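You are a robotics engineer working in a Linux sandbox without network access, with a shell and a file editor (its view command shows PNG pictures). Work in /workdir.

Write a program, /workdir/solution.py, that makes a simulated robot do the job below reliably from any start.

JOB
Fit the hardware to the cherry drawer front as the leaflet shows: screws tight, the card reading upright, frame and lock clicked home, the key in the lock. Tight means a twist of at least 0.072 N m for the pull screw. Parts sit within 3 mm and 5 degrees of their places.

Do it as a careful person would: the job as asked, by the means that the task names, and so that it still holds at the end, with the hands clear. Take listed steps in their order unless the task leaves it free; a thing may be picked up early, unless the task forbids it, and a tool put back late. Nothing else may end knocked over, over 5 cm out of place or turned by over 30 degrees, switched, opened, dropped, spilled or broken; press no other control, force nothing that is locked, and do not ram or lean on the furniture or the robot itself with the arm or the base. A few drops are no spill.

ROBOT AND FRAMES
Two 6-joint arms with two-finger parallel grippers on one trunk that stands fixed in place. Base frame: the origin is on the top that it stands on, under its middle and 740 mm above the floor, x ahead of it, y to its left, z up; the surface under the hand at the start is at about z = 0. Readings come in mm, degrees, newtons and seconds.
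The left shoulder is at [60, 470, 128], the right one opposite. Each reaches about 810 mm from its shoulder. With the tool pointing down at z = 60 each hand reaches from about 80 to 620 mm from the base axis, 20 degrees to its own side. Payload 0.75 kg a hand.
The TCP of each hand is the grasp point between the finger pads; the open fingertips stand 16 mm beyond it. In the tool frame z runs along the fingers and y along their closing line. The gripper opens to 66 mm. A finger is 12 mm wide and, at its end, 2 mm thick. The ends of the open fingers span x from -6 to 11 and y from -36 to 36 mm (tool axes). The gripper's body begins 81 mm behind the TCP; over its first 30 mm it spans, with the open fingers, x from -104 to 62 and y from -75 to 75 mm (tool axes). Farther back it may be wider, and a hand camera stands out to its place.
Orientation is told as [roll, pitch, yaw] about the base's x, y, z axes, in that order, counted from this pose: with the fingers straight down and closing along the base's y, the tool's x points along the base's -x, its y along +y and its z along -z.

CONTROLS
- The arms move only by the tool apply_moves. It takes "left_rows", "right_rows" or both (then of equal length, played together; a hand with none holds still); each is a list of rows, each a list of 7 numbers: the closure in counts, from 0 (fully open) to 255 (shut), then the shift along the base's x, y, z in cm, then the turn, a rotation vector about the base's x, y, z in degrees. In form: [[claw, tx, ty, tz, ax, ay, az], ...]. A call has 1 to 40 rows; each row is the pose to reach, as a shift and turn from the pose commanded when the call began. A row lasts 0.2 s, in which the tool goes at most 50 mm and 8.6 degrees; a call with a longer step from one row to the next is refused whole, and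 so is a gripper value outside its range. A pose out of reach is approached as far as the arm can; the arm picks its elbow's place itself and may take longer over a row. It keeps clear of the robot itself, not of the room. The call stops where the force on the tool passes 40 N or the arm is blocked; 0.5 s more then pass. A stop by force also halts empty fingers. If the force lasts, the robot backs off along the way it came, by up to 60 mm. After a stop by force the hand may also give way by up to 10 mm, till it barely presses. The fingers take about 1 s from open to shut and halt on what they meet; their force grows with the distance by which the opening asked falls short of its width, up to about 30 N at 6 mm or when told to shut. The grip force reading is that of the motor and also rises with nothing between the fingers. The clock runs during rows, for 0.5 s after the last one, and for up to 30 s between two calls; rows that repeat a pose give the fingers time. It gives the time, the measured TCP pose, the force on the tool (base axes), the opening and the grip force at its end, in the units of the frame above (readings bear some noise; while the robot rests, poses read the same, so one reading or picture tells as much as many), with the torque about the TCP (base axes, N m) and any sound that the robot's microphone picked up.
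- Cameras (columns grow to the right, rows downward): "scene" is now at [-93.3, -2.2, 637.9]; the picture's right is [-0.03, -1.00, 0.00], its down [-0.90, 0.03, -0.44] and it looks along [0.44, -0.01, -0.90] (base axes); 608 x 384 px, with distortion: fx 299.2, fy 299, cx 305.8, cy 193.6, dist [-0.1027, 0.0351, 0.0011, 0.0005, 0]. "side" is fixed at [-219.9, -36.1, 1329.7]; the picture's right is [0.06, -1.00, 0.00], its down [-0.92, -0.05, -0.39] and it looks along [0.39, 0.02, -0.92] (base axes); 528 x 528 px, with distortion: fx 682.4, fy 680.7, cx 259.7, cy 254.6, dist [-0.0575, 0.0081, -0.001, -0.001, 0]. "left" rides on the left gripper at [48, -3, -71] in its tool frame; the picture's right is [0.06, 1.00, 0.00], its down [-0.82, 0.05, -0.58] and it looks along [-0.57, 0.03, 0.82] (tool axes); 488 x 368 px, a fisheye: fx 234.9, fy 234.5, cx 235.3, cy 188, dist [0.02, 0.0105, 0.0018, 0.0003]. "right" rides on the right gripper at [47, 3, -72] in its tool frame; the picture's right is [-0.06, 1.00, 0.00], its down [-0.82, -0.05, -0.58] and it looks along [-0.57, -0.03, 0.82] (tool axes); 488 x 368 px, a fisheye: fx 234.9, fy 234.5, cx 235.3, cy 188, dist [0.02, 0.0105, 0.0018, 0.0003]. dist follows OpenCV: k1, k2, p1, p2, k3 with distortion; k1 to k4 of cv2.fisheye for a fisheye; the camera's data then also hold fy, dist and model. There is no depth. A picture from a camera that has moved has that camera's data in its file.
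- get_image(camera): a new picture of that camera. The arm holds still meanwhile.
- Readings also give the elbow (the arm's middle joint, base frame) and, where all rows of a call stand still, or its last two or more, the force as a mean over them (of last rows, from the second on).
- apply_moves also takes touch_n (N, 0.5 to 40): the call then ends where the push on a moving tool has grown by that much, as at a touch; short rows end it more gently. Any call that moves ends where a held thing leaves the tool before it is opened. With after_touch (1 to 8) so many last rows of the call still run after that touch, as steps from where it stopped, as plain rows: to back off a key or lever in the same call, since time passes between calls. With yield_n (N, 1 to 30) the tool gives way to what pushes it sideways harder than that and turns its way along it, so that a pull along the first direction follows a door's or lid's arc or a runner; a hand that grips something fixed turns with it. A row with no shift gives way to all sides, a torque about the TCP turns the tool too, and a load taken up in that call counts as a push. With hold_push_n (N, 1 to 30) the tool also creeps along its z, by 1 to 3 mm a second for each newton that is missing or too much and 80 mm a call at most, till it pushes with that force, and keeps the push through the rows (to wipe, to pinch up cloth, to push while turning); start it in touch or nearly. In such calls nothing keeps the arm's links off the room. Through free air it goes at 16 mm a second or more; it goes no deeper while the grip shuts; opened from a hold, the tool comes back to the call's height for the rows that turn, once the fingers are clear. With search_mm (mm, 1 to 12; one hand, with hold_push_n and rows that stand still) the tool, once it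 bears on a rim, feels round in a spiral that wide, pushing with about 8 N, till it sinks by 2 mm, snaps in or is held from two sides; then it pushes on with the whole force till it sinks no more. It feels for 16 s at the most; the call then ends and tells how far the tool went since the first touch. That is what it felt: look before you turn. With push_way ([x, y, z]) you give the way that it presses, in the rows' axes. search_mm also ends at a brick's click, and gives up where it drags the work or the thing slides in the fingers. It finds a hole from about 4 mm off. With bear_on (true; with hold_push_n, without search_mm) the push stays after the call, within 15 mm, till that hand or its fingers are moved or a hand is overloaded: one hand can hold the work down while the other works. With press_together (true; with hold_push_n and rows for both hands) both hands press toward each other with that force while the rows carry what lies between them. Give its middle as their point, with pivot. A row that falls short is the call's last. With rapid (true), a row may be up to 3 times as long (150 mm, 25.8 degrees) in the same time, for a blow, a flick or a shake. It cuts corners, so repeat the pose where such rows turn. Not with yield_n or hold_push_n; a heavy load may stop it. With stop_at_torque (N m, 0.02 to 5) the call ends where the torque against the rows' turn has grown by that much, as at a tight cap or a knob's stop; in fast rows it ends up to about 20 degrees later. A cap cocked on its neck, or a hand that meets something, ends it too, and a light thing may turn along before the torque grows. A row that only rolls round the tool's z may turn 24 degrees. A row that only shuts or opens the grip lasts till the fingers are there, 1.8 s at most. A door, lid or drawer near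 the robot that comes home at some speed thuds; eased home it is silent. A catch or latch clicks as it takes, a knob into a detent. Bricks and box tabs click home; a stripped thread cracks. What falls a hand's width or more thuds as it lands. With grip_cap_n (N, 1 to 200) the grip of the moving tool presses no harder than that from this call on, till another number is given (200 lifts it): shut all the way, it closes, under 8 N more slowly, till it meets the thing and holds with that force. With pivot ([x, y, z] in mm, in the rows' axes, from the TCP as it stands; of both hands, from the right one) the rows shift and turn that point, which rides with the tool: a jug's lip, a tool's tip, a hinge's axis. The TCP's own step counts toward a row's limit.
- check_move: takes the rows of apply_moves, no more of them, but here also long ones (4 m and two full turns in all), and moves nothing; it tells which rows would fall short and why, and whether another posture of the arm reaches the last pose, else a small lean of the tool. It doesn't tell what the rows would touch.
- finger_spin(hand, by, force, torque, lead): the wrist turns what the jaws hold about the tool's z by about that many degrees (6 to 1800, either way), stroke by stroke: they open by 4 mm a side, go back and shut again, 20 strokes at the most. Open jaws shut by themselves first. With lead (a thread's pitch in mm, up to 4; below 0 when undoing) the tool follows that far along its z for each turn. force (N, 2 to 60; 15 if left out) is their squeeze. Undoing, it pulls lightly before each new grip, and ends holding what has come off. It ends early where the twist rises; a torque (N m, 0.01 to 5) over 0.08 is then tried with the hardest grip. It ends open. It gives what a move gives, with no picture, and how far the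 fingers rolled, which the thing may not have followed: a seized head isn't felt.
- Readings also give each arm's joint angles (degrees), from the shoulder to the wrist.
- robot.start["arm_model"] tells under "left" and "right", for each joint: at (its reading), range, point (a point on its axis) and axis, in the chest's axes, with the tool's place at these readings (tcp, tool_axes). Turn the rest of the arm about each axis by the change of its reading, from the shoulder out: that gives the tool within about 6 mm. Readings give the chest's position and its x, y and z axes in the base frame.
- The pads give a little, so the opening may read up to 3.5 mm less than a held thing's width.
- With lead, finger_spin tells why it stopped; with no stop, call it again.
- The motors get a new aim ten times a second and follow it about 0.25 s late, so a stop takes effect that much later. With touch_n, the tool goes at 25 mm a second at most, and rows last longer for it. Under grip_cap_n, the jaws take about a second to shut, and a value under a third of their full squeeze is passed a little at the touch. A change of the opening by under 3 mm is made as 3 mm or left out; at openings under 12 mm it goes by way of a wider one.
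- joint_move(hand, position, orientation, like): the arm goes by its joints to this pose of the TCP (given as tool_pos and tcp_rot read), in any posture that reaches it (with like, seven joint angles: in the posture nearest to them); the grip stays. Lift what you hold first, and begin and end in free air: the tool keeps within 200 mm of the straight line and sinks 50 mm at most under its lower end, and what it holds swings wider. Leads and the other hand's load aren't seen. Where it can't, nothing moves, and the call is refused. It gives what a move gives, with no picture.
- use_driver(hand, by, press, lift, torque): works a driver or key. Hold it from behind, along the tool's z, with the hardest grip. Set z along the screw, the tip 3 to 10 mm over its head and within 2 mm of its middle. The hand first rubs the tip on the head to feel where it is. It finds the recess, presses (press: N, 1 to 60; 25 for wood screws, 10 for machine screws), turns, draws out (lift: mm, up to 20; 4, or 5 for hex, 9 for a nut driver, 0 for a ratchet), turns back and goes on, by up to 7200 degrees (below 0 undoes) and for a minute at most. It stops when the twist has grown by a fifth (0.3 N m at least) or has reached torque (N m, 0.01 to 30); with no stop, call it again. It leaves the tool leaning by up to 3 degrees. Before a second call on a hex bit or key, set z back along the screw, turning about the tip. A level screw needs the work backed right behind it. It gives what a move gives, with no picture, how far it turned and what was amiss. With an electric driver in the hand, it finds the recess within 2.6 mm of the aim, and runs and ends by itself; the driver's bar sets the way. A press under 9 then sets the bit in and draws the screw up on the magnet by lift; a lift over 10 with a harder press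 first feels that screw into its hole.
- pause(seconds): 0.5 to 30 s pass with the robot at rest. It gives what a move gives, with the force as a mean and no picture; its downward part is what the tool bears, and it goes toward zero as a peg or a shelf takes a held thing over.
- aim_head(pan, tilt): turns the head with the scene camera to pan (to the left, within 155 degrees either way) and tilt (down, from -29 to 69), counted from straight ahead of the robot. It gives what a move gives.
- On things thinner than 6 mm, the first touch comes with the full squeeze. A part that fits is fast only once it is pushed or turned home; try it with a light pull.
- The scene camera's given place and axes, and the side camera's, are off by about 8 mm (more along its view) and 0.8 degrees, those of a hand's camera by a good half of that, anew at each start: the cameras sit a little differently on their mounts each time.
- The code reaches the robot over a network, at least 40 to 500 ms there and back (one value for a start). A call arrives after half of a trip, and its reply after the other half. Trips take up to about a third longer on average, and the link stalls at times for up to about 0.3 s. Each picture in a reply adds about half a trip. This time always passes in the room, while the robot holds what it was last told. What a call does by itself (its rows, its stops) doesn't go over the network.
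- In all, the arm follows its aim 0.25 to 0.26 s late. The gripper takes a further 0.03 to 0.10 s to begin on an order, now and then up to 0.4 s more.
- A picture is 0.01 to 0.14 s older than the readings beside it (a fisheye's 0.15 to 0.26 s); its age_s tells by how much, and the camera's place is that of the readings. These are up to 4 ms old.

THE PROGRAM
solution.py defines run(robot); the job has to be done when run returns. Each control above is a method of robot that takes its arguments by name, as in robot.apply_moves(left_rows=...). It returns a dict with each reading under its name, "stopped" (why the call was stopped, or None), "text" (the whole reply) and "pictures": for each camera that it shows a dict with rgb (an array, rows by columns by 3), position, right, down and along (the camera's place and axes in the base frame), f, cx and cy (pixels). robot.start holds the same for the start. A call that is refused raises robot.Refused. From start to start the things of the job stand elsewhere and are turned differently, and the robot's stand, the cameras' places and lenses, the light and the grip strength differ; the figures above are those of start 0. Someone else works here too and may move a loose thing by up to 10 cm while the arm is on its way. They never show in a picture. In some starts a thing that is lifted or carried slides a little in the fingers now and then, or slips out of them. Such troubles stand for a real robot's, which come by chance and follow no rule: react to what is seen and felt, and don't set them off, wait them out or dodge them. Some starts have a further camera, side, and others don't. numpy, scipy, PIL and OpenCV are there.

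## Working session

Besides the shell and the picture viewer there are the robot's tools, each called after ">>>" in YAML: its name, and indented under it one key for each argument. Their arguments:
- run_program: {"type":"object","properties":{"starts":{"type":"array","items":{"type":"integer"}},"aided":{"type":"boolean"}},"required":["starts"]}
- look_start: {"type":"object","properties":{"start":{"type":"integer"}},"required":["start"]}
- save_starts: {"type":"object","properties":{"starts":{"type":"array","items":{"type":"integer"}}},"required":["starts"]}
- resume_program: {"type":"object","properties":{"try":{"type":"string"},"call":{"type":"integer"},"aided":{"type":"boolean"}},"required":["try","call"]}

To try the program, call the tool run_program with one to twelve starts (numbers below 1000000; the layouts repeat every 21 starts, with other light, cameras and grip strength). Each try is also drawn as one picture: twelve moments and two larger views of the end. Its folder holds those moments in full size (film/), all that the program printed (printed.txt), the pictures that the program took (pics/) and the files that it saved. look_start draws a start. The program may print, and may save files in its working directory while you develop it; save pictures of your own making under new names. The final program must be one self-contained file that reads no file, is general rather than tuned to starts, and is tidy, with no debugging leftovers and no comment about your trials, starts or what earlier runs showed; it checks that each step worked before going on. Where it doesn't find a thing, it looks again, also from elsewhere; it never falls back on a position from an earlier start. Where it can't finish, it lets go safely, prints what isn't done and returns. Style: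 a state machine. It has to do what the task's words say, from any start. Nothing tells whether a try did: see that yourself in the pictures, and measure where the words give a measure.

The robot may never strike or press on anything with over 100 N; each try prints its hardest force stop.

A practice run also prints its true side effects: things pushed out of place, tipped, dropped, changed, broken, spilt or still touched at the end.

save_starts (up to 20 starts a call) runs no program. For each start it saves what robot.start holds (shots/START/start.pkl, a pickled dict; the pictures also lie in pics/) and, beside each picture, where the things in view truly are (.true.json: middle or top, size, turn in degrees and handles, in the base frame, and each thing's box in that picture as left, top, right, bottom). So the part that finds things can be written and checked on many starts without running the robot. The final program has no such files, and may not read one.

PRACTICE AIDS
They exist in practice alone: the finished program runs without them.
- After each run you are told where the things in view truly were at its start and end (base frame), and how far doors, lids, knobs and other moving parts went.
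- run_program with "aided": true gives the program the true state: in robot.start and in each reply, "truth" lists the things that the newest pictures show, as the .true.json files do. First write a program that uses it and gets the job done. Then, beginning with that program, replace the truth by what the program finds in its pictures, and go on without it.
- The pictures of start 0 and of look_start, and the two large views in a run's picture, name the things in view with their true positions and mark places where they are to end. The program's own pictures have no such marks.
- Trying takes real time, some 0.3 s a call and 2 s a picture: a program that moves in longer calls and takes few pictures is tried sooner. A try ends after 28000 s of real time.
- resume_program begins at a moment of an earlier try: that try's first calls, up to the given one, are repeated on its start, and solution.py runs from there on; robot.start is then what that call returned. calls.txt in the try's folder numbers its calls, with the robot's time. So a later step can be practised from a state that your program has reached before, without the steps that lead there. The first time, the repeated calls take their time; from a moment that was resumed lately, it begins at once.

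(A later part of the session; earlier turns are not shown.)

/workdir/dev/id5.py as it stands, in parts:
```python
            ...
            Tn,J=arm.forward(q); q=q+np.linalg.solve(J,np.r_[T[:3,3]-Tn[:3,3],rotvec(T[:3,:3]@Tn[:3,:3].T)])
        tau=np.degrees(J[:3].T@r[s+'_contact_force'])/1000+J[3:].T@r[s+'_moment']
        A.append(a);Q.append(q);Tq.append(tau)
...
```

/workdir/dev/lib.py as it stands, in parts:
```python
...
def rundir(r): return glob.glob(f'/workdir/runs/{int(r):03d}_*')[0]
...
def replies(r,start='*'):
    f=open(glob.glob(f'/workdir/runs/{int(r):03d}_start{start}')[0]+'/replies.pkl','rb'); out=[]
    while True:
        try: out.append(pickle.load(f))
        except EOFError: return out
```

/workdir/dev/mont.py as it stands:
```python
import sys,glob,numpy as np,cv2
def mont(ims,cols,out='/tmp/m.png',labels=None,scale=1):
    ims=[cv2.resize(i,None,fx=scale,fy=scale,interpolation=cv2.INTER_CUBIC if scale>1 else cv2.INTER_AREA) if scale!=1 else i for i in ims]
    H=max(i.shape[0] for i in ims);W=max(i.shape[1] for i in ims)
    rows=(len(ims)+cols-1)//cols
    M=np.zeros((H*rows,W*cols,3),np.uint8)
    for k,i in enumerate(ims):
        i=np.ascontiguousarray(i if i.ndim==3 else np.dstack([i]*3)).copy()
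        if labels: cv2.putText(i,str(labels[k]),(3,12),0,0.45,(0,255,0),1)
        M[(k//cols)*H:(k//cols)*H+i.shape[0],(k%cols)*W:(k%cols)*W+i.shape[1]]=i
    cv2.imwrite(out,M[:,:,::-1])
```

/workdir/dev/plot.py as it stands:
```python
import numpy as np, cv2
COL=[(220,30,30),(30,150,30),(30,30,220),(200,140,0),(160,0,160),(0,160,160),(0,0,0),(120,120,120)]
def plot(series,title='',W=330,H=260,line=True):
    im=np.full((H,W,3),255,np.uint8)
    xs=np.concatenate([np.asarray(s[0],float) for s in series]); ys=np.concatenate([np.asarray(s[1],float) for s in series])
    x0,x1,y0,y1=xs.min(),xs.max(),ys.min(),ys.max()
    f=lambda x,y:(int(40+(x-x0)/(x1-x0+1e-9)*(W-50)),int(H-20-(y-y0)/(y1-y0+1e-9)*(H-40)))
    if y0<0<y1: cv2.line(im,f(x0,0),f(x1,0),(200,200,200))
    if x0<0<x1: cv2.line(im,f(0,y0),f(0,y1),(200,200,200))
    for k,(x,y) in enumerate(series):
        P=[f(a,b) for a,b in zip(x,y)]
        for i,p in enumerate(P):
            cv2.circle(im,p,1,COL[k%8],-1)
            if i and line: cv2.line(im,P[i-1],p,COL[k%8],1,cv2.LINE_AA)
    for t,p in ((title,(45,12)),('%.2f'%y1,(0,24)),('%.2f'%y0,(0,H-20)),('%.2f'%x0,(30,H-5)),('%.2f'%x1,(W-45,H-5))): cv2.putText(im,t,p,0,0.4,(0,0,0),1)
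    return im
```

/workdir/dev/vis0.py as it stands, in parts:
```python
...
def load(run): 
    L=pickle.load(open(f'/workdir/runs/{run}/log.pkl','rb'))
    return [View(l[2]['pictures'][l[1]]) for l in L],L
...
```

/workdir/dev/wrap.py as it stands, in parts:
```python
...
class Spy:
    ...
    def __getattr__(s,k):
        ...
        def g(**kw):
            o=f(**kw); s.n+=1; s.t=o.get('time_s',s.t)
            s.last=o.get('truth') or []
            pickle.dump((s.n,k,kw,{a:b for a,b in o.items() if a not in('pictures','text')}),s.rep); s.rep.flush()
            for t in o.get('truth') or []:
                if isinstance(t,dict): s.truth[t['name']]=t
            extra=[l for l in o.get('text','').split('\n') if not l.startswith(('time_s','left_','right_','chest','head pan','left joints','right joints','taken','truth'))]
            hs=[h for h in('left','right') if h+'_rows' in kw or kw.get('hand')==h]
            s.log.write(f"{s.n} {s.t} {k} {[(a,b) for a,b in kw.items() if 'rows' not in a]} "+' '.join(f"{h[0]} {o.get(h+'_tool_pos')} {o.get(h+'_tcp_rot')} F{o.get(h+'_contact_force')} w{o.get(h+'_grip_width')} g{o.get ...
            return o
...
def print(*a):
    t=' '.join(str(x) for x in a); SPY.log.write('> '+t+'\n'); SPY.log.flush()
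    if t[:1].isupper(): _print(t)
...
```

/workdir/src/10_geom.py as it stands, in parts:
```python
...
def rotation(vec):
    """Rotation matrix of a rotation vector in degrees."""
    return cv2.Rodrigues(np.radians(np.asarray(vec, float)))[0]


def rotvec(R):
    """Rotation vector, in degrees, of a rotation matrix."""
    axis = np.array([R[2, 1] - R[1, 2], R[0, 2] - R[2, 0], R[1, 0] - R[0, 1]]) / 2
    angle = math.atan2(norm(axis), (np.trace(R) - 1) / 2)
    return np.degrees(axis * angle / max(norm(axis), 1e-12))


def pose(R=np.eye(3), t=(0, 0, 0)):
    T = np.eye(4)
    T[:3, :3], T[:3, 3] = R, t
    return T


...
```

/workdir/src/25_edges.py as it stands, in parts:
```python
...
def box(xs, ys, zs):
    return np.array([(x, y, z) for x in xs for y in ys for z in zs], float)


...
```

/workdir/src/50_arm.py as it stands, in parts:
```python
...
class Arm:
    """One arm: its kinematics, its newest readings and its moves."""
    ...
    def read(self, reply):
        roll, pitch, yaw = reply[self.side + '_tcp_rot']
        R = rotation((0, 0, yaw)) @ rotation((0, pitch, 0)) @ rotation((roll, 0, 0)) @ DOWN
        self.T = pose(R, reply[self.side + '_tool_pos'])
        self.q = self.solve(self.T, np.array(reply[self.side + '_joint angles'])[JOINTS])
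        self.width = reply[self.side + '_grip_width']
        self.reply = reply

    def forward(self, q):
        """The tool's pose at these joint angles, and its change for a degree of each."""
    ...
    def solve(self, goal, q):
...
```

```bash
cd /workdir/dev; cat > id7.py <<'E'
from lib import *
from plot import plot
rec=pickle.load(open(rundir(38)+'/ident.pkl','rb'))
np.set_printoptions(precision=2,suppress=True,linewidth=200,floatmode='fixed',sign=' ')
ims=[]; D=[]
for seq,d in rec:
    arm=Arm.__new__(Arm); arm.__dict__.update(d); s=arm.side
    C=seq[0][1].copy(); a=seq[0][2].copy(); A=[];Q=[];Tq=[];Js=[]
    for dd,T,q,r in seq:
        C=pose(rotation(dd[3:])@C[:3,:3],C[:3,3]+dd[:3])
        for _ in range(3):
            Tn,J=arm.forward(a); a=a+np.linalg.solve(J,np.r_[C[:3,3]-Tn[:3,3],rotvec(C[:3,:3]@Tn[:3,:3].T)])
            Tn,J=arm.forward(q); q=q+np.linalg.solve(J,np.r_[T[:3,3]-Tn[:3,3],rotvec(T[:3,:3]@Tn[:3,:3].T)])
        Jw=J[:3]+np.radians(np.cross(J[3:].T,T[:3,2]*-float(sys.argv[1]))).T
        tau=np.r_[(np.degrees(Jw.T@r[s+'_mean force'])/1000)[:3],(J[3:].T@r[s+'_moment'])[3:]]
        A.append(a);Q.append(q);Tq.append(tau);Js.append(J)
    A,Q,Tq=map(np.array,(A,Q,Tq)); print(s,Q[0]); E=A-Q; D.append((A,Q,Tq,Js,[x[0] for x in seq]))
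    for j in range(6):
        k=np.polyfit(E[:27,j],Tq[:27,j],1); print(j,k,'rms',(np.polyval(k,E[:27,j])-Tq[:27,j]).std().round(3),'range',Tq[:,j].min().round(2),Tq[:,j].max().round(2))
        ims.append(plot([(E[:27,j],Tq[:27,j]),(E[27:,j],Tq[27:,j])],'j%d tau vs e'%j,W=270,H=220,line=False))
mont(ims,6); pickle.dump(D,open('/tmp/D.pkl','wb'))
E
python3 id7.py 200; python3 id7.py 0 | head -7;  python3 id7.py 200 >/dev/null
```

```text
right [ 47.26  -8.89  98.25  -0.95  91.99 126.90]
0 [-1.54 -0.08] rms 0.132 range -0.37 0.42
1 [-2.01  1.96] rms 0.345 range 0.48 3.58
2 [-5.25  0.05] rms 0.503 range -1.35 3.72
3 [-0.31  0.07] rms 0.021 range -0.14 0.12
4 [-1.54 -0.06] rms 0.136 range -0.36 0.41
5 [-0.14 -0.01] rms 0.022 range -0.07 0.06
right [  73.92   16.87   70.83   -3.45   94.46 -103.66]
0 [-1.71 -0.11] rms 0.122 range -0.48 0.3
1 [-2.75  2.94] rms 0.346 range 0.04 4.74
2 [-4.43 -0.63] rms 0.714 range -1.25 3.59
3 [-0.20 -0.04] rms 0.021 range -0.11 0.11
4 [-1.47  0.15] rms 0.14 range -0.39 0.4
5 [-0.12 -0.02] rms 0.025 range -0.06 0.05
right [  58.46   24.01   58.67   -0.56   95.33 -118.46]
0 [-2.16  0.05] rms 0.126 range -0.39 0.43
1 [-2.66  2.54] rms 0.477 range -0.3 4.36
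2 [-3.74  1.74] rms 0.988 range -0.91 3.6
3 [ 0.03 -0.01] rms 0.042 range -0.11 0.09
4 [-1.08 -0.11] rms 0.213 range -0.39 0.41
5 [-0.18  0.01] rms 0.018 range -0.06 0.09
left [55.25 42.01 55.57 -1.11 83.48 52.95]
0 [-1.57 -0.08] rms 0.115 range -0.42 0.35
1 [-1.87  0.72] rms 0.422 range -0.6 1.99
2 [-2.51 -0.47] rms 0.821 range -1.66 2.08
3 [-0.05 -0.02] rms 0.025 range -0.08 0.14
4 [-0.95  0.07] rms 0.199 range -0.4 0.43
5 [-0.14 -0.01] rms 0.021 range -0.06 0.03
right [ 47.26  -8.89  98.25  -0.95  91.99 126.90]
0 [-1.55 -0.07] rms 0.135 range -0.38 0.48
1 [ 1.22  0.82] rms 1.145 range -0.59 3.27
2 [-8.56 -0.91] rms 0.761 range -4.37 5.12
3 [-0.31  0.07] rms 0.021 range -0.14 0.12
4 [-1.54 -0.06] rms 0.136 range -0.36 0.41
5 [-0.14 -0.01] rms 0.022 range -0.07 0.06
```

View /tmp/m.png

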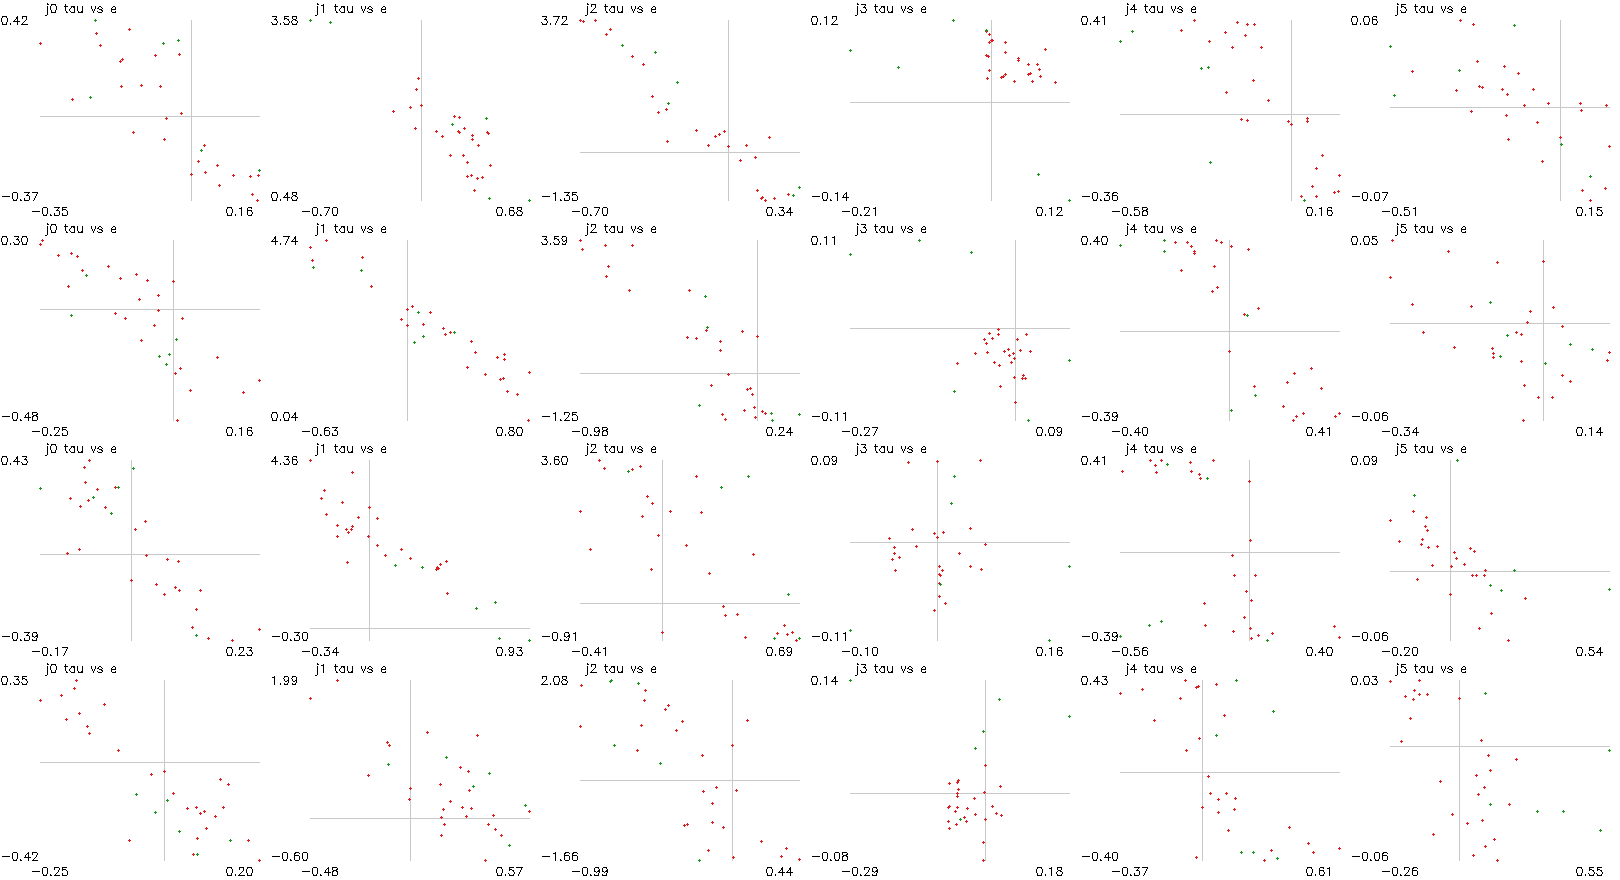

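```bash
cd /workdir/dev; cat > id8.py <<'E'
from lib import *
D=pickle.load(open('/tmp/D.pkl','rb'))
np.set_printoptions(precision=2,suppress=True,linewidth=200,floatmode='fixed',sign=' ')
def res(A,Q,Tq,Js,dC):
    E=(A+np.array([inv(J)[:,:3]@d for J,d in zip(Js,dC)])-Q)[:27]; o=[];K=[]
    for j in(0,1,2,4):
        k=np.polyfit(E[:,j],Tq[:27,j],1); o.append((np.polyval(k,E[:,j])-Tq[:27,j]).std()); K.append(k[0])
    return np.array(o),np.array(K)
for A,Q,Tq,Js,dd in D:
    d=np.array(dd)[:,:3]; C=np.cumsum(d,0); w=np.array([.13,.4,.6,.16])
    print('plain',*res(A,Q,Tq,Js,0*C))
    for g in(.5,1): print('rows',g,*res(A,Q,Tq,Js,np.cumsum(np.round(d/g)*g,0)-C))
    print('incr',*res(A,Q,Tq,Js,np.cumsum(2*np.round(d/2),0)-C))
    for g in(.5,1,2):
        best=min(((res(A,Q,Tq,Js,np.round((C+p)/g)*g-C),p) for p in box(*[np.arange(0,1,.125)*g]*3)),key=lambda r:((r[0][0]/w)**2).sum()); print('abs',g,*best[0],best[1])
E
python3 id8.py
```

```text
plain [ 0.13  0.34  0.50  0.14] [-1.54 -2.01 -5.25 -1.54]
rows 0.5 [ 0.17  0.35  0.51  0.17] [-1.26 -1.81 -5.28 -1.35]
rows 1 [ 0.21  0.38  1.12  0.18] [-0.72 -1.54 -3.10 -1.07]
incr [ 0.21  0.45  1.43  0.20] [-0.55 -0.40 -1.85 -1.05]
abs 0.5 [ 0.12  0.35  0.50  0.13] [-1.65 -1.94 -5.06 -1.54] [ 0.25  0.00  0.06]
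abs 1 [ 0.12  0.35  0.50  0.13] [-1.53 -1.99 -5.08 -1.50] [ 0.25  0.75  0.38]
abs 2 [ 0.18  0.36  0.57  0.16] [-1.01 -1.71 -4.94 -1.26] [ 0.00  1.25  0.75]
plain [ 0.12  0.35  0.71  0.14] [-1.71 -2.75 -4.43 -1.47]
rows 0.5 [ 0.12  0.42  0.83  0.15] [-1.63 -2.47 -3.53 -1.30]
rows 1 [ 0.16  0.35  0.89  0.20] [-1.23 -2.72 -4.82 -1.26]
incr [ 0.20  0.76  1.45  0.24] [-0.45 -3.01 -1.63 -0.73]
abs 0.5 [ 0.11  0.34  0.68  0.13] [-1.77 -2.76 -4.58 -1.53] [ 0.00  0.06  0.31]
abs 1 [ 0.13  0.33  0.60  0.13] [-1.57 -2.90 -4.85 -1.53] [ 0.75  0.88  0.00]
abs 2 [ 0.16  0.35  0.74  0.12] [-1.12 -2.72 -4.83 -1.48] [ 1.25  1.25  1.50]
plain [ 0.13  0.48  0.99  0.21] [-2.16 -2.66 -3.74 -1.08]
rows 0.5 [ 0.11  0.49  0.97  0.21] [-2.45 -2.73 -3.68 -1.10]
rows 1 [ 0.14  0.52  1.05  0.21] [-1.71 -3.52 -3.85 -1.11]
incr [ 0.19  0.71  1.43  0.28] [-1.23 -1.13 -0.87 -0.32]
abs 0.5 [ 0.14  0.49  0.88  0.19] [-1.98 -2.47 -3.68 -1.09] [ 0.19  0.06  0.31]
abs 1 [ 0.15  0.41  0.91  0.22] [-2.15 -2.68 -4.12 -1.14] [ 0.38  0.38  0.50]
abs 2 [ 0.18  0.47  0.87  0.21] [-1.92 -2.52 -3.44 -1.07] [ 0.75  1.00  1.00]
plain [ 0.11  0.42  0.82  0.20] [-1.57 -1.87 -2.51 -0.95]
rows 0.5 [ 0.11  0.40  0.84  0.20] [-1.46 -1.93 -2.46 -0.93]
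rows 1 [ 0.12  0.49  0.81  0.21] [-1.05 -1.38 -2.10 -0.84]
incr [ 0.13  0.46  1.12  0.28] [-1.55 -1.63 -1.00 -0.15]
abs 0.5 [ 0.11  0.42  0.75  0.18] [-1.56 -1.81 -2.63 -1.02] [ 0.31  0.38  0.31]
abs 1 [ 0.11  0.42  0.82  0.19] [-1.63 -1.85 -2.46 -0.97] [ 0.25  0.62  0.75]
abs 2 [ 0.12  0.40  0.84  0.19] [-1.48 -1.78 -2.45 -0.96] [ 1.50  1.75  1.25]
```

```bash
cd /workdir/dev; cat > id9.py <<'E'
from lib import *
rec=pickle.load(open(rundir(38)+'/ident.pkl','rb')); D=pickle.load(open('/tmp/D.pkl','rb'))
np.set_printoptions(precision=2,suppress=True,linewidth=200,floatmode='fixed',sign=' ')
K=np.array([3,2.75,5.3,.6,1.5,.35])
for (seq,d),(A,Q,Tq,Js,dd) in zip(rec,D):
    At=Q-Tq/K; off=(At-A)[:27].mean(0); At-=off
    err=np.array([J@(a-b) for J,a,b in zip(Js,At,A)]); T0=seq[0][1]
    print('std pure',err[:27].std(0))
    for i in range(25,33): print(dd[i][3:],'got',np.array(dd[i][3:])+err[i,3:]-err[i-1,3:],'err',err[i])
E
python3 id9.py
```

```text
std pure [ 0.36  0.45  0.89  0.09  0.09  0.07]
[ 0.00  0.00  0.00] got [ 0.14 -0.07 -0.08] err [-0.56 -0.29  1.26  0.18 -0.10 -0.06]
[ 0.00  0.00  0.00] got [-0.01 -0.07  0.08] err [-0.71  0.01  1.77  0.17 -0.17  0.02]
[-0.57  0.13 -0.26] got [-0.43  0.31 -0.38] err [-0.68 -0.67  2.02  0.30  0.01 -0.10]
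[ 0.15 -0.35 -0.61] got [-0.26 -0.31 -0.49] err [-0.33 -0.76  1.35 -0.11  0.05  0.02]
[ 0.06 -0.08  0.34] got [-0.11  0.09  0.10] err [-0.82  0.21 -0.20 -0.29  0.22 -0.22]
[-0.41  0.27  0.61] got [-0.07  0.22  0.42] err [-0.44 -0.60  0.26  0.06  0.18 -0.41]
[ 1.02 -0.40 -0.50] got [ 1.10 -0.39 -0.05] err [-0.08  0.36  0.41  0.14  0.19  0.04]
[ 0.21 -0.16  0.11] got [-0.02  0.07 -0.03] err [-0.96  0.44 -0.53 -0.09  0.42 -0.10]
std pure [ 0.43  0.44  0.93  0.10  0.05  0.08]
[ 0.00  0.00  0.00] got [-0.06 -0.03 -0.01] err [-0.31 -0.22 -0.29 -0.02 -0.03 -0.01]
[ 0.00  0.00  0.00] got [ 0.08 -0.03 -0.08] err [ 0.15 -0.40  1.00  0.06 -0.07 -0.09]
[-0.16 -0.81  0.17] got [-0.20 -0.59  0.29] err [-0.79 -0.07  0.94  0.02  0.15  0.03]
[-0.28 -0.45  0.04] got [-0.30 -0.70 -0.03] err [ 0.19 -0.37  2.02 -0.00 -0.10 -0.03]
[-0.24 -0.62  0.25] got [-0.64 -0.56  0.44] err [ 0.35 -0.03 -1.86 -0.40 -0.05  0.17]
[-0.02  0.10 -0.30] got [ 0.14  0.11 -0.47] err [ 0.23 -1.22 -0.94 -0.24 -0.03 -0.00]
[ 0.18 -0.09 -0.35] got [ 0.24  0.08 -0.29] err [-1.25  0.38 -0.12 -0.17  0.14  0.05]
[ 0.02 -0.54  0.01] got [-0.04 -0.57  0.11] err [-0.42  0.30 -1.34 -0.23  0.11  0.15]
std pure [ 0.43  0.45  1.04  0.08  0.10  0.06]
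[ 0.00  0.00  0.00] got [-0.13  0.08  0.09] err [ 0.92 -0.15 -0.59 -0.08  0.03  0.06]
[ 0.00  0.00  0.00] got [ 0.20 -0.08 -0.18] err [ 0.18 -0.45  1.26  0.12 -0.05 -0.12]
[ 0.48  0.28 -0.49] got [-0.04  0.39 -0.30] err [ 0.21 -0.75  0.02 -0.39  0.05  0.08]
[-0.21  0.53 -0.54] got [ 0.24  0.47 -0.20] err [ 0.24 -0.27  0.84  0.06 -0.02  0.42]
[-0.27  0.22  0.05] got [-0.66  0.29 -0.29] err [ 0.04 -0.35  1.19 -0.33  0.05  0.08]
[-0.07 -0.04  0.46] got [ 0.24  0.20  0.58] err [-0.20 -0.43  1.58 -0.02  0.29  0.21]
[ 0.31 -0.04 -0.10] got [ 0.31 -0.45 -0.20] err [ 0.01  0.74 -0.18 -0.02 -0.11  0.11]
[-0.35  0.30 -0.55] got [-0.20  0.39 -0.45] err [ 0.11  0.66 -0.21  0.13 -0.02  0.21]
std pure [ 0.52  0.60  1.05  0.08  0.07  0.07]
[ 0.00  0.00  0.00] got [ 0.24  0.26 -0.15] err [-0.44  0.13 -2.12  0.13  0.18 -0.01]
[ 0.00  0.00  0.00] got [-0.10 -0.11  0.06] err [-0.24  0.27 -1.78  0.03  0.07  0.05]
[ 0.01 -0.55  0.87] got [ 0.07 -0.55  0.28] err [ 0.29  0.60 -2.91  0.09  0.07 -0.53]
[ 0.44 -0.36  0.27] got [ 0.28 -0.62  0.50] err [ 0.08  0.25 -0.48 -0.07 -0.20 -0.30]
[ 0.67 -0.52 -0.33] got [ 0.90 -0.55 -0.31] err [ 0.12  1.11  1.88  0.16 -0.23 -0.28]
[ 0.30 -0.43  0.38] got [ 0.27 -0.32  0.15] err [-0.12  0.46  1.36  0.14 -0.12 -0.51]
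[-0.31  0.02  0.56] got [-0.56  0.12  1.00] err [-0.50  0.28  1.86 -0.11 -0.02 -0.08]
[-0.23 -0.23  0.24] got [ 0.18 -0.49 -0.14] err [ 0.42  0.80 -0.74  0.30 -0.28 -0.46]
```

```bash
cd /workdir/dev; cat > id10.py <<'E'
from lib import *
rec=pickle.load(open(rundir(38)+'/ident.pkl','rb')); D=pickle.load(open('/tmp/D.pkl','rb'))
np.set_printoptions(precision=2,suppress=True,linewidth=200,floatmode='fixed',sign=' ')
for j in (1,2):
  for al in (-1,0,1):
    print(j,al,[ (np.polyfit((A-Q)[:27,j],(Tq[:,j]+al*Tq[:,4])[:27],1)[0].round(1), (np.polyval(np.polyfit((A-Q)[:27,j],(Tq[:,j]+al*Tq[:,4])[:27],1),(A-Q)[:27,j])-(Tq[:,j]+al*Tq[:,4])[:27]).std().round(2)) for A,Q,Tq,Js,dd in D])
for n,(A,Q,Tq,Js,dd) in enumerate(D):
    dq=np.diff(Q,axis=0); print('loc',n,'lever',np.degrees(Js[0][2])/1000)
    for j in (0,1,2,3,4,5):
        t=Tq[1:,j]; print('  ',j,'+',t[dq[:,j]>.12],'-',t[dq[:,j]<-.12])
def sim(p,g,verbose=False):
    K=np.array([p[0],p[1],p[2],.6,p[3],.35]); out=[]
    for n,(A,Q,Tq,Js,dd) in enumerate(D):
        load=p[9] if n<3 else 0; lv=np.degrees(Js[0][2])/1000; W=-lv*load*np.array([0,1,1,0,0,0]); W[1]+=p[10]; W[2]+=p[11]
        b=np.array([p[4],p[5]+p[8]*W[1],p[6]+p[8]*W[2],.11,p[7],.05])/K; c=np.array([0,.04,p[12],0,p[12],0])
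        e=-(Tq[0]-W)/K; R=[]
        for i in range(1,27):
            f=e+A[i]-A[i-1]; mv=f-np.clip(f,-b,b)*(1-c); got=Q[i]-Q[i-1]; R.append(mv-got)
            e=(1-g)*(f-got)-g*(Tq[i]-W)/K
        J=Js[0]; Jt=J[:3]+np.radians(np.cross(J[3:].T,(0,0,-164 if n<3 else -16))).T; out.append(np.array(R)@Jt.T)
        if verbose: print(n,np.sqrt((out[-1]**2).mean(0)),np.sqrt((np.array(R)**2).mean(0)))
    return (np.array(out)*(1,1,.4)).ravel()
p0=np.array([3,2.75,5.3,1.5,.37,2,1.85,.38,.4,4,.5,.1,.1])
for g in(1,.5,.3,.15):
    s=least_squares(lambda p:np.r_[sim(p,g),.5*(p-p0)/np.maximum(p0,.3)],p0); print(g,s.cost,s.x); sim(s.x,g,True)
E
python3 id10.py
```

```text
1 -1 [(np.float64(-2.0), np.float64(0.59)), (np.float64(-2.9), np.float64(0.58)), (np.float64(-2.4), np.float64(0.72)), (np.float64(-1.6), np.float64(0.62))]
1 0 [(np.float64(-2.0), np.float64(0.34)), (np.float64(-2.7), np.float64(0.35)), (np.float64(-2.7), np.float64(0.48)), (np.float64(-1.9), np.float64(0.42))]
1 1 [(np.float64(-2.0), np.float64(0.17)), (np.float64(-2.6), np.float64(0.27)), (np.float64(-2.9), np.float64(0.37)), (np.float64(-2.2), np.float64(0.36))]
2 -1 [(np.float64(-6.0), np.float64(0.62)), (np.float64(-5.0), np.float64(0.88)), (np.float64(-4.6), np.float64(1.13)), (np.float64(-3.0), np.float64(1.02))]
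2 0 [(np.float64(-5.3), np.float64(0.5)), (np.float64(-4.4), np.float64(0.71)), (np.float64(-3.7), np.float64(0.99)), (np.float64(-2.5), np.float64(0.82))]
2 1 [(np.float64(-4.5), np.float64(0.42)), (np.float64(-3.8), np.float64(0.59)), (np.float64(-2.9), np.float64(0.86)), (np.float64(-2.0), np.float64(0.65))]
loc 0 lever [ 0.00 -0.31 -0.30 -0.00  0.00 -0.00]
   0 + [-0.26 -0.26 -0.24] - [ 0.37  0.31  0.24  0.32  0.42]
   1 + [] - []
   2 + [-1.27 -1.32 -1.20 -1.32 -1.35 -1.01 -1.22] - [ 3.68  3.71  3.31  2.70  3.72  2.82]
   3 + [-0.11] - [ 0.10]
   4 + [-0.35 -0.33 -0.33 -0.36 -0.20] - [ 0.39  0.40  0.41  0.39  0.20  0.36]
   5 + [-0.07 -0.06 -0.03 -0.05] - [ 0.06  0.06  0.04  0.06  0.03]
loc 1 lever [ 0.00 -0.44 -0.29 -0.01  0.01  0.00]
   0 + [-0.26 -0.36 -0.20 -0.24] - [ 0.17]
   1 + [] - [ 2.07]
   2 + [-1.03 -0.99 -1.10 -1.22 -1.17 -0.91 -1.25 -1.09 -1.07] - [ 3.44  3.34  2.88  3.59]
   3 + [] - [-0.08  0.11  0.09  0.09]
   4 + [-0.36 -0.22 -0.25 -0.37 -0.39 -0.37 -0.28 -0.35] - [ 0.40  0.39  0.39  0.39  0.36  0.37  0.35  0.07  0.37  0.40]
   5 + [-0.02  0.01 -0.02 -0.02] - [ 0.05]
loc 2 lever [ 0.00 -0.48 -0.30 -0.00 -0.01 -0.00]
   0 + [-0.38 -0.39] - [ 0.31  0.43  0.31  0.26]
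   1 + [-0.25] - []
   2 + [-0.74 -0.91 -0.86  0.23 -0.89] - [ 3.60  1.22  2.31  3.43  3.37  3.19  3.31  3.19]
   3 + [ 0.07 -0.11 -0.10] - []
   4 + [-0.38 -0.37 -0.35 -0.38 -0.34 -0.36 -0.32 -0.39 -0.37] - [ 0.40  0.40  0.40  0.41  0.38  0.39]
   5 + [-0.02 -0.01] - [ 0.03  0.09]
loc 3 lever [-0.00 -0.54 -0.29 -0.00  0.00  0.00]
   0 + [-0.20 -0.39 -0.30 -0.21 -0.14] - [ 0.19  0.25]
   1 + [] - []
   2 + [-1.26 -1.47 -1.58 -1.64 -1.60 -1.66  0.36] - [ 1.86  0.51  1.66  1.47  1.96  2.06  2.01  2.08]
   3 + [-0.03] - [ 0.14  0.06  0.12  0.08  0.10]
   4 + [-0.32 -0.26 -0.10 -0.36  0.28 -0.37 -0.37 -0.39] - [ 0.40  0.39  0.38  0.37  0.43  0.34  0.43  0.17]
   5 + [-0.05 -0.00 -0.03  0.03 -0.04 -0.03 -0.03] - [ 0.02  0.03]
1 17.96558956348837 [ 2.39  2.81  5.33  1.63  0.35  2.00  2.26  0.40  0.36  4.24  0.38 -0.00  0.20]
0 [ 0.28  0.27  0.34] [ 0.05  0.03  0.06  0.03  0.09  0.07]
1 [ 0.38  0.45  0.53] [ 0.05  0.04  0.12  0.03  0.09  0.05]
2 [ 0.32  0.40  0.57] [ 0.04  0.03  0.12  0.04  0.14  0.04]
3 [ 0.43  0.45  0.84] [ 0.05  0.04  0.19  0.04  0.14  0.06]
0.5 12.31373892291629 [ 1.98  2.91  4.92  1.45  0.32  2.00  2.23  0.38  0.34  3.89  0.40  0.11  0.21]
0 [ 0.23  0.24  0.30] [ 0.04  0.03  0.05  0.03  0.07  0.06]
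1 [ 0.29  0.34  0.43] [ 0.04  0.04  0.10  0.03  0.08  0.05]
2 [ 0.25  0.33  0.55] [ 0.03  0.03  0.11  0.04  0.12  0.03]
3 [ 0.37  0.36  0.78] [ 0.04  0.04  0.17  0.04  0.14  0.04]
0.3 12.435249580812123 [ 1.93  2.23  4.53  1.30  0.32  2.58  2.31  0.34  0.15  3.80  0.39  0.16  0.22]
0 [ 0.24  0.26  0.31] [ 0.04  0.03  0.05  0.03  0.07  0.06]
1 [ 0.28  0.34  0.44] [ 0.04  0.04  0.10  0.03  0.08  0.06]
2 [ 0.27  0.37  0.57] [ 0.03  0.03  0.12  0.04  0.13  0.03]
3 [ 0.36  0.33  0.73] [ 0.04  0.04  0.16  0.04  0.14  0.04]
0.15 15.202594235137948 [ 2.26  2.67  4.86  1.42  0.37  2.00  2.59  0.37  0.18  3.77  0.38  0.25  0.24]
0 [ 0.27  0.28  0.32] [ 0.05  0.03  0.06  0.03  0.06  0.06]
1 [ 0.31  0.39  0.50] [ 0.04  0.04  0.11  0.03  0.08  0.08]
2 [ 0.35  0.46  0.72] [ 0.03  0.03  0.14  0.04  0.15  0.03]
3 [ 0.35  0.31  0.73] [ 0.04  0.04  0.16  0.04  0.15  0.05]
```

```bash
cd /workdir/dev; sed -i "s/tau=np.r_\[(np.degrees(Jw.T@r\[s+'_mean force'\])\/1000)\[:3\],(J\[3:\].T@r\[s+'_moment'\])\[3:\]\]/tau=np.degrees(Jw.T@r[s+'_mean force'])\/1000+J[3:].T@r[s+'_moment']/" id7.py; python3 id7.py 200 | head -30; sed -i 's/for g in(1,.5,.3,.15)/for g in(.45,)/' id10.py; python3 id10.py | tail -34
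cat > id11.py <<'E'
from lib import *
rec=pickle.load(open(rundir(38)+'/ident.pkl','rb')); R=replies(38)
K=np.array([2.2,2.5,4.2,.6,1.45,.3])
for d in (rec[0][1],rec[3][1]):
    arm=Arm.__new__(Arm); arm.__dict__.update(d); s=arm.side; C=None
    for n,k,kw,r in R:
        if s+'_tool_pos' not in r: continue
        arm.read(r); J=arm.forward(arm.q)[1]; Jw=J[:3]+np.radians(np.cross(J[3:].T,arm.T[:3,2]*-200)).T
        tau=np.degrees(Jw.T@r.get(s+'_mean force',r[s+'_contact_force']))/1000+J[3:].T@r[s+'_moment']; aim=arm.q-tau/K
        if C is None: C=arm.forward(aim)[0]
        if s+'_rows' in kw:
            w=kw[s+'_rows'][-1]; C=pose(rotation(w[4:])@C[:3,:3],C[:3,3]+10*np.array(w[1:4]))
            if n%6==0 or len(kw[s+'_rows'])>4: print(s,n,len(kw[s+'_rows']),arm.T[:3,3],'C-aim',arm.solve(C,aim)-aim,'strain',-tau/K)
E
python3 id11.py
```

```text
right [ 47.26  -8.89  98.25  -0.95  91.99 126.90]
0 [-1.40 -0.08] rms 0.124 range -0.34 0.39
1 [-2.04  2.02] rms 0.169 range 0.67 3.94
2 [-4.55  0.20] rms 0.424 range -1.0 3.39
3 [-0.31  0.07] rms 0.021 range -0.14 0.12
4 [-1.54 -0.06] rms 0.136 range -0.36 0.41
5 [-0.14 -0.01] rms 0.022 range -0.07 0.06
right [  73.92   16.87   70.83   -3.45   94.46 -103.66]
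0 [-1.55 -0.10] rms 0.118 range -0.47 0.31
1 [-2.60  2.94] rms 0.269 range 0.31 4.6
2 [-3.83 -0.39] rms 0.594 range -0.9 3.23
3 [-0.19 -0.04] rms 0.021 range -0.11 0.11
4 [-1.47  0.15] rms 0.14 range -0.39 0.4
5 [-0.12 -0.02] rms 0.024 range -0.06 0.05
right [  58.46   24.01   58.67   -0.56   95.33 -118.46]
0 [-1.97  0.04] rms 0.119 range -0.36 0.4
1 [-2.89  2.55] rms 0.37 range -0.63 3.98
2 [-2.92  1.63] rms 0.859 range -0.57 3.23
3 [ 0.03 -0.01] rms 0.042 range -0.11 0.09
4 [-1.08 -0.11] rms 0.215 range -0.39 0.41
5 [-0.18  0.01] rms 0.018 range -0.06 0.1
left [55.25 42.01 55.57 -1.11 83.48 52.95]
0 [-1.44 -0.07] rms 0.113 range -0.42 0.32
1 [-2.15  0.75] rms 0.364 range -0.49 1.83
2 [-2.02 -0.37] rms 0.646 range -1.27 1.69
3 [-0.05 -0.02] rms 0.025 range -0.08 0.14
4 [-0.96  0.07] rms 0.2 range -0.4 0.43
5 [-0.14 -0.01] rms 0.021 range -0.05 0.03
2 1 [(np.float64(-3.8), np.float64(0.4)), (np.float64(-3.2), np.float64(0.55)), (np.float64(-2.1), np.float64(0.75)), (np.float64(-1.5), np.float64(0.52))]
loc 0 lever [ 0.00 -0.31 -0.30 -0.00  0.00 -0.00]
   0 + [-0.19 -0.21 -0.21] - [ 0.35  0.24  0.18  0.26  0.39]
   1 + [] - []
   2 + [-0.88 -0.93 -0.79 -0.93 -1.00 -0.81 -0.86] - [ 3.33  3.38  3.05  2.47  3.39  2.61]
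   3 + [-0.11] - [ 0.10]
   4 + [-0.35 -0.33 -0.33 -0.36 -0.20] - [ 0.39  0.40  0.41  0.39  0.21  0.36]
   5 + [-0.07 -0.06 -0.03 -0.05] - [ 0.06  0.06  0.04  0.06  0.03]
loc 1 lever [ 0.00 -0.44 -0.29 -0.01  0.01  0.00]
   0 + [-0.21 -0.34 -0.19 -0.26] - [ 0.14]
   1 + [] - [ 2.42]
   2 + [-0.68 -0.60 -0.71 -0.87 -0.80 -0.72 -0.90 -0.72 -0.67] - [ 3.22  3.09  2.70  3.23]
   3 + [] - [-0.08  0.11  0.09  0.09]
   4 + [-0.36 -0.22 -0.25 -0.37 -0.39 -0.37 -0.28 -0.34] - [ 0.40  0.39  0.39  0.39  0.36  0.37  0.35  0.07  0.38  0.40]
   5 + [-0.02  0.01 -0.03 -0.02] - [ 0.04]
loc 2 lever [ 0.00 -0.48 -0.30 -0.00 -0.01 -0.00]
   0 + [-0.34 -0.33] - [ 0.26  0.40  0.32  0.26]
   1 + [-0.63] - []
   2 + [-0.34 -0.51 -0.45 -0.07 -0.57] - [ 3.23  1.57  1.96  3.10  3.01  2.87  2.93  2.82]
   3 + [ 0.07 -0.11 -0.10] - []
   4 + [-0.38 -0.37 -0.35 -0.38 -0.34 -0.36 -0.32 -0.39 -0.38] - [ 0.40  0.41  0.41  0.41  0.38  0.39]
   5 + [-0.02 -0.01] - [ 0.02  0.10]
loc 3 lever [-0.00 -0.54 -0.29 -0.00  0.00  0.00]
   0 + [-0.15 -0.37 -0.31 -0.15 -0.12] - [ 0.17  0.23]
   1 + [] - []
   2 + [-1.16 -1.07 -1.20 -1.27 -1.17 -1.23  0.53] - [ 1.46  0.41  1.40  1.37  1.60  1.69  1.65  1.69]
   3 + [-0.03] - [ 0.14  0.06  0.12  0.08  0.10]
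   4 + [-0.32 -0.27 -0.10 -0.37  0.28 -0.37 -0.37 -0.40] - [ 0.40  0.39  0.39  0.37  0.43  0.34  0.43  0.17]
   5 + [-0.05 -0.00 -0.03  0.02 -0.04 -0.03 -0.03] - [ 0.02  0.02]
0.45 12.291488736021414 [ 1.84  2.59  4.27  1.60  0.30  2.00  1.98  0.41  0.25  3.84  0.41  0.10  0.21]
0 [ 0.22  0.26  0.29] [ 0.04  0.03  0.05  0.03  0.07  0.06]
1 [ 0.30  0.34  0.42] [ 0.04  0.04  0.09  0.03  0.08  0.05]
2 [ 0.25  0.33  0.55] [ 0.03  0.03  0.11  0.04  0.12  0.03]
3 [ 0.37  0.36  0.77] [ 0.04  0.04  0.17  0.04  0.14  0.04]
right 111 21 [ 271.6 -246.1  237.4] C-aim [-0.81 -0.27  0.69  1.19 -0.95 -0.7 ] strain [ 0.12 -0.91 -0.02 -0.12  0.01  0.1 ]
right 114 4 [ 271.6 -246.   237.3] C-aim [-0.73 -0.27  0.67  1.18 -0.97 -0.73] strain [-0.12 -0.45 -0.39 -0.11 -0.04  0.08]
right 120 4 [ 267.9 -245.8  239.5] C-aim [-0.71 -0.36  0.8   1.16 -1.   -0.5 ] strain [-0.01 -0.82 -0.81 -0.11  0.23 -0.01]
right 126 4 [ 270.3 -245.1  241.5] C-aim [-0.79 -0.32  0.62  1.15 -0.83 -0.58] strain [-0.11 -0.65  0.22 -0.05 -0.27 -0.21]
right 132 4 [ 270.8 -247.1  233.4] C-aim [-0.78 -0.2   0.7   1.13 -1.1  -0.58] strain [-0.08 -0.76 -0.11 -0.06  0.01 -0.2 ]
right 138 4 [ 270.5 -247.4  235.1] C-aim [-0.87 -0.21  0.82  1.21 -1.07 -0.69] strain [ 0.04 -0.53 -0.75 -0.06  0.21 -0.05]
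right 144 4 [ 271.6 -248.9  232.4] C-aim [-0.75 -0.28  0.72  0.96 -1.2  -0.75] strain [-0.18 -1.58  0.21  0.24 -0.25 -0.09]
right 145 40 [204.9 -85.2 236.4] C-aim [ 0.62 -1.    1.26 -1.26 -1.57  0.24] strain [ 0.07  0.27 -0.72  0.18  0.25 -0.25]
right 146 18 [192.6 -54.1 210.5] C-aim [ 0.27 -1.07  1.8  -0.4  -1.95  0.31] strain [ 0.08 -1.29 -0.18 -0.19 -0.03  0.09]
right 150 4 [193.1 -54.7 209. ] C-aim [ 0.25 -1.2   1.52 -0.66 -1.9   0.15] strain [-0.1  -1.2   0.17  0.1  -0.24 -0.03]
right 156 4 [191.9 -55.2 212.7] C-aim [ 0.37 -1.13  1.42 -0.64 -1.85  0.28] strain [-0.05 -0.6  -0.74  0.05  0.17  0.07]
right 162 4 [193.  -54.8 208.7] C-aim [ 0.21 -0.97  1.3  -0.68 -1.78  0.44] strain [ 0.17 -0.99  0.17  0.05 -0.27  0.01]
right 168 4 [191.4 -53.4 210.8] C-aim [ 0.26 -1.19  1.29 -0.73 -1.7   0.29] strain [-0.09 -0.58  0.21  0.12 -0.25 -0.03]
right 174 4 [191.  -55.3 208.2] C-aim [ 0.25 -1.26  1.59 -0.83 -2.09  0.34] strain [ 0.09 -1.03 -0.23  0.13  0.19 -0.04]
right 180 13 [313.6 -61.  216.6] C-aim [ 0.18 -1.32  1.38 -0.27 -1.81 -0.21] strain [-0.   -1.26  0.17 -0.15 -0.27  0.15]
right 186 4 [312.3 -62.2 220.1] C-aim [ 0.15 -1.82  2.26 -0.46 -2.33 -0.01] strain [ 0.07 -0.82 -0.37  0.05 -0.25 -0.02]
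right 192 4 [312.6 -62.1 219.7] C-aim [ 0.24 -1.43  1.79 -0.49 -2.   -0.12] strain [-0.13 -1.19 -0.06  0.08 -0.23 -0.01]
right 198 4 [312.2 -62.8 216.1] C-aim [ 0.23 -1.52  1.89 -0.39 -2.26 -0.05] strain [-0.05 -1.15 -0.55 -0.02  0.26 -0.02]
right 204 4 [315.  -62.9 220.7] C-aim [ 0.17 -1.55  1.82 -0.45 -2.18 -0.02] strain [ 0.12 -0.59 -0.38 -0.01  0.07 -0.04]
right 210 4 [311.1 -62.1 230.1] C-aim [ 0.15 -2.02  2.54 -0.36 -2.84  0.05] strain [ 0.16  0.25 -0.67  0.04  0.26  0.03]
right 214 10 [ 313.7 -213.7  279.9] C-aim [ 0.31 -0.95  1.35 -0.51 -2.03  0.21] strain [-0.05 -1.04  0.02  0.12  0.01 -0.02]
left 215 31 [370.4  29.6  71.8] C-aim [-0.18 -1.21  0.12  0.12 -0.24 -0.56] strain [ 0.11 -0.17 -0.16  0.04  0.09  0.06]
left 216 4 [370.5  29.5  71.9] C-aim [-0.1  -1.3   0.17  0.11 -0.31 -0.42] strain [ 0.03 -0.1  -0.13  0.06  0.11 -0.08]
left 222 4 [371.6  29.3  71.8] C-aim [-0.16 -1.42  0.36  0.07 -0.51 -0.58] strain [-0.09  0.15 -0.2   0.05  0.27 -0.09]
left 228 4 [374.9  32.9  70.4] C-aim [-0.1  -1.07 -0.33  0.05  0.01 -0.55] strain [-0.1  -0.06 -0.21  0.07  0.17 -0.08]
left 234 4 [373.4  30.8  77. ] C-aim [-0.08 -0.85 -0.25  0.1  -0.16 -0.48] strain [ 0.09 -0.29  0.06  0.01  0.01  0.06]
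left 240 4 [370.7  31.2  70.8] C-aim [-0.12 -1.08 -0.22  0.1  -0.11 -0.74] strain [-0.05 -0.66  0.12  0.05  0.24  0.14]
left 246 4 [369.3  32.3  64.3] C-aim [-0.15 -1.13 -0.09  0.23 -0.32 -0.16] strain [ 0.07 -0.04 -0.39 -0.13  0.25  0.14]
```

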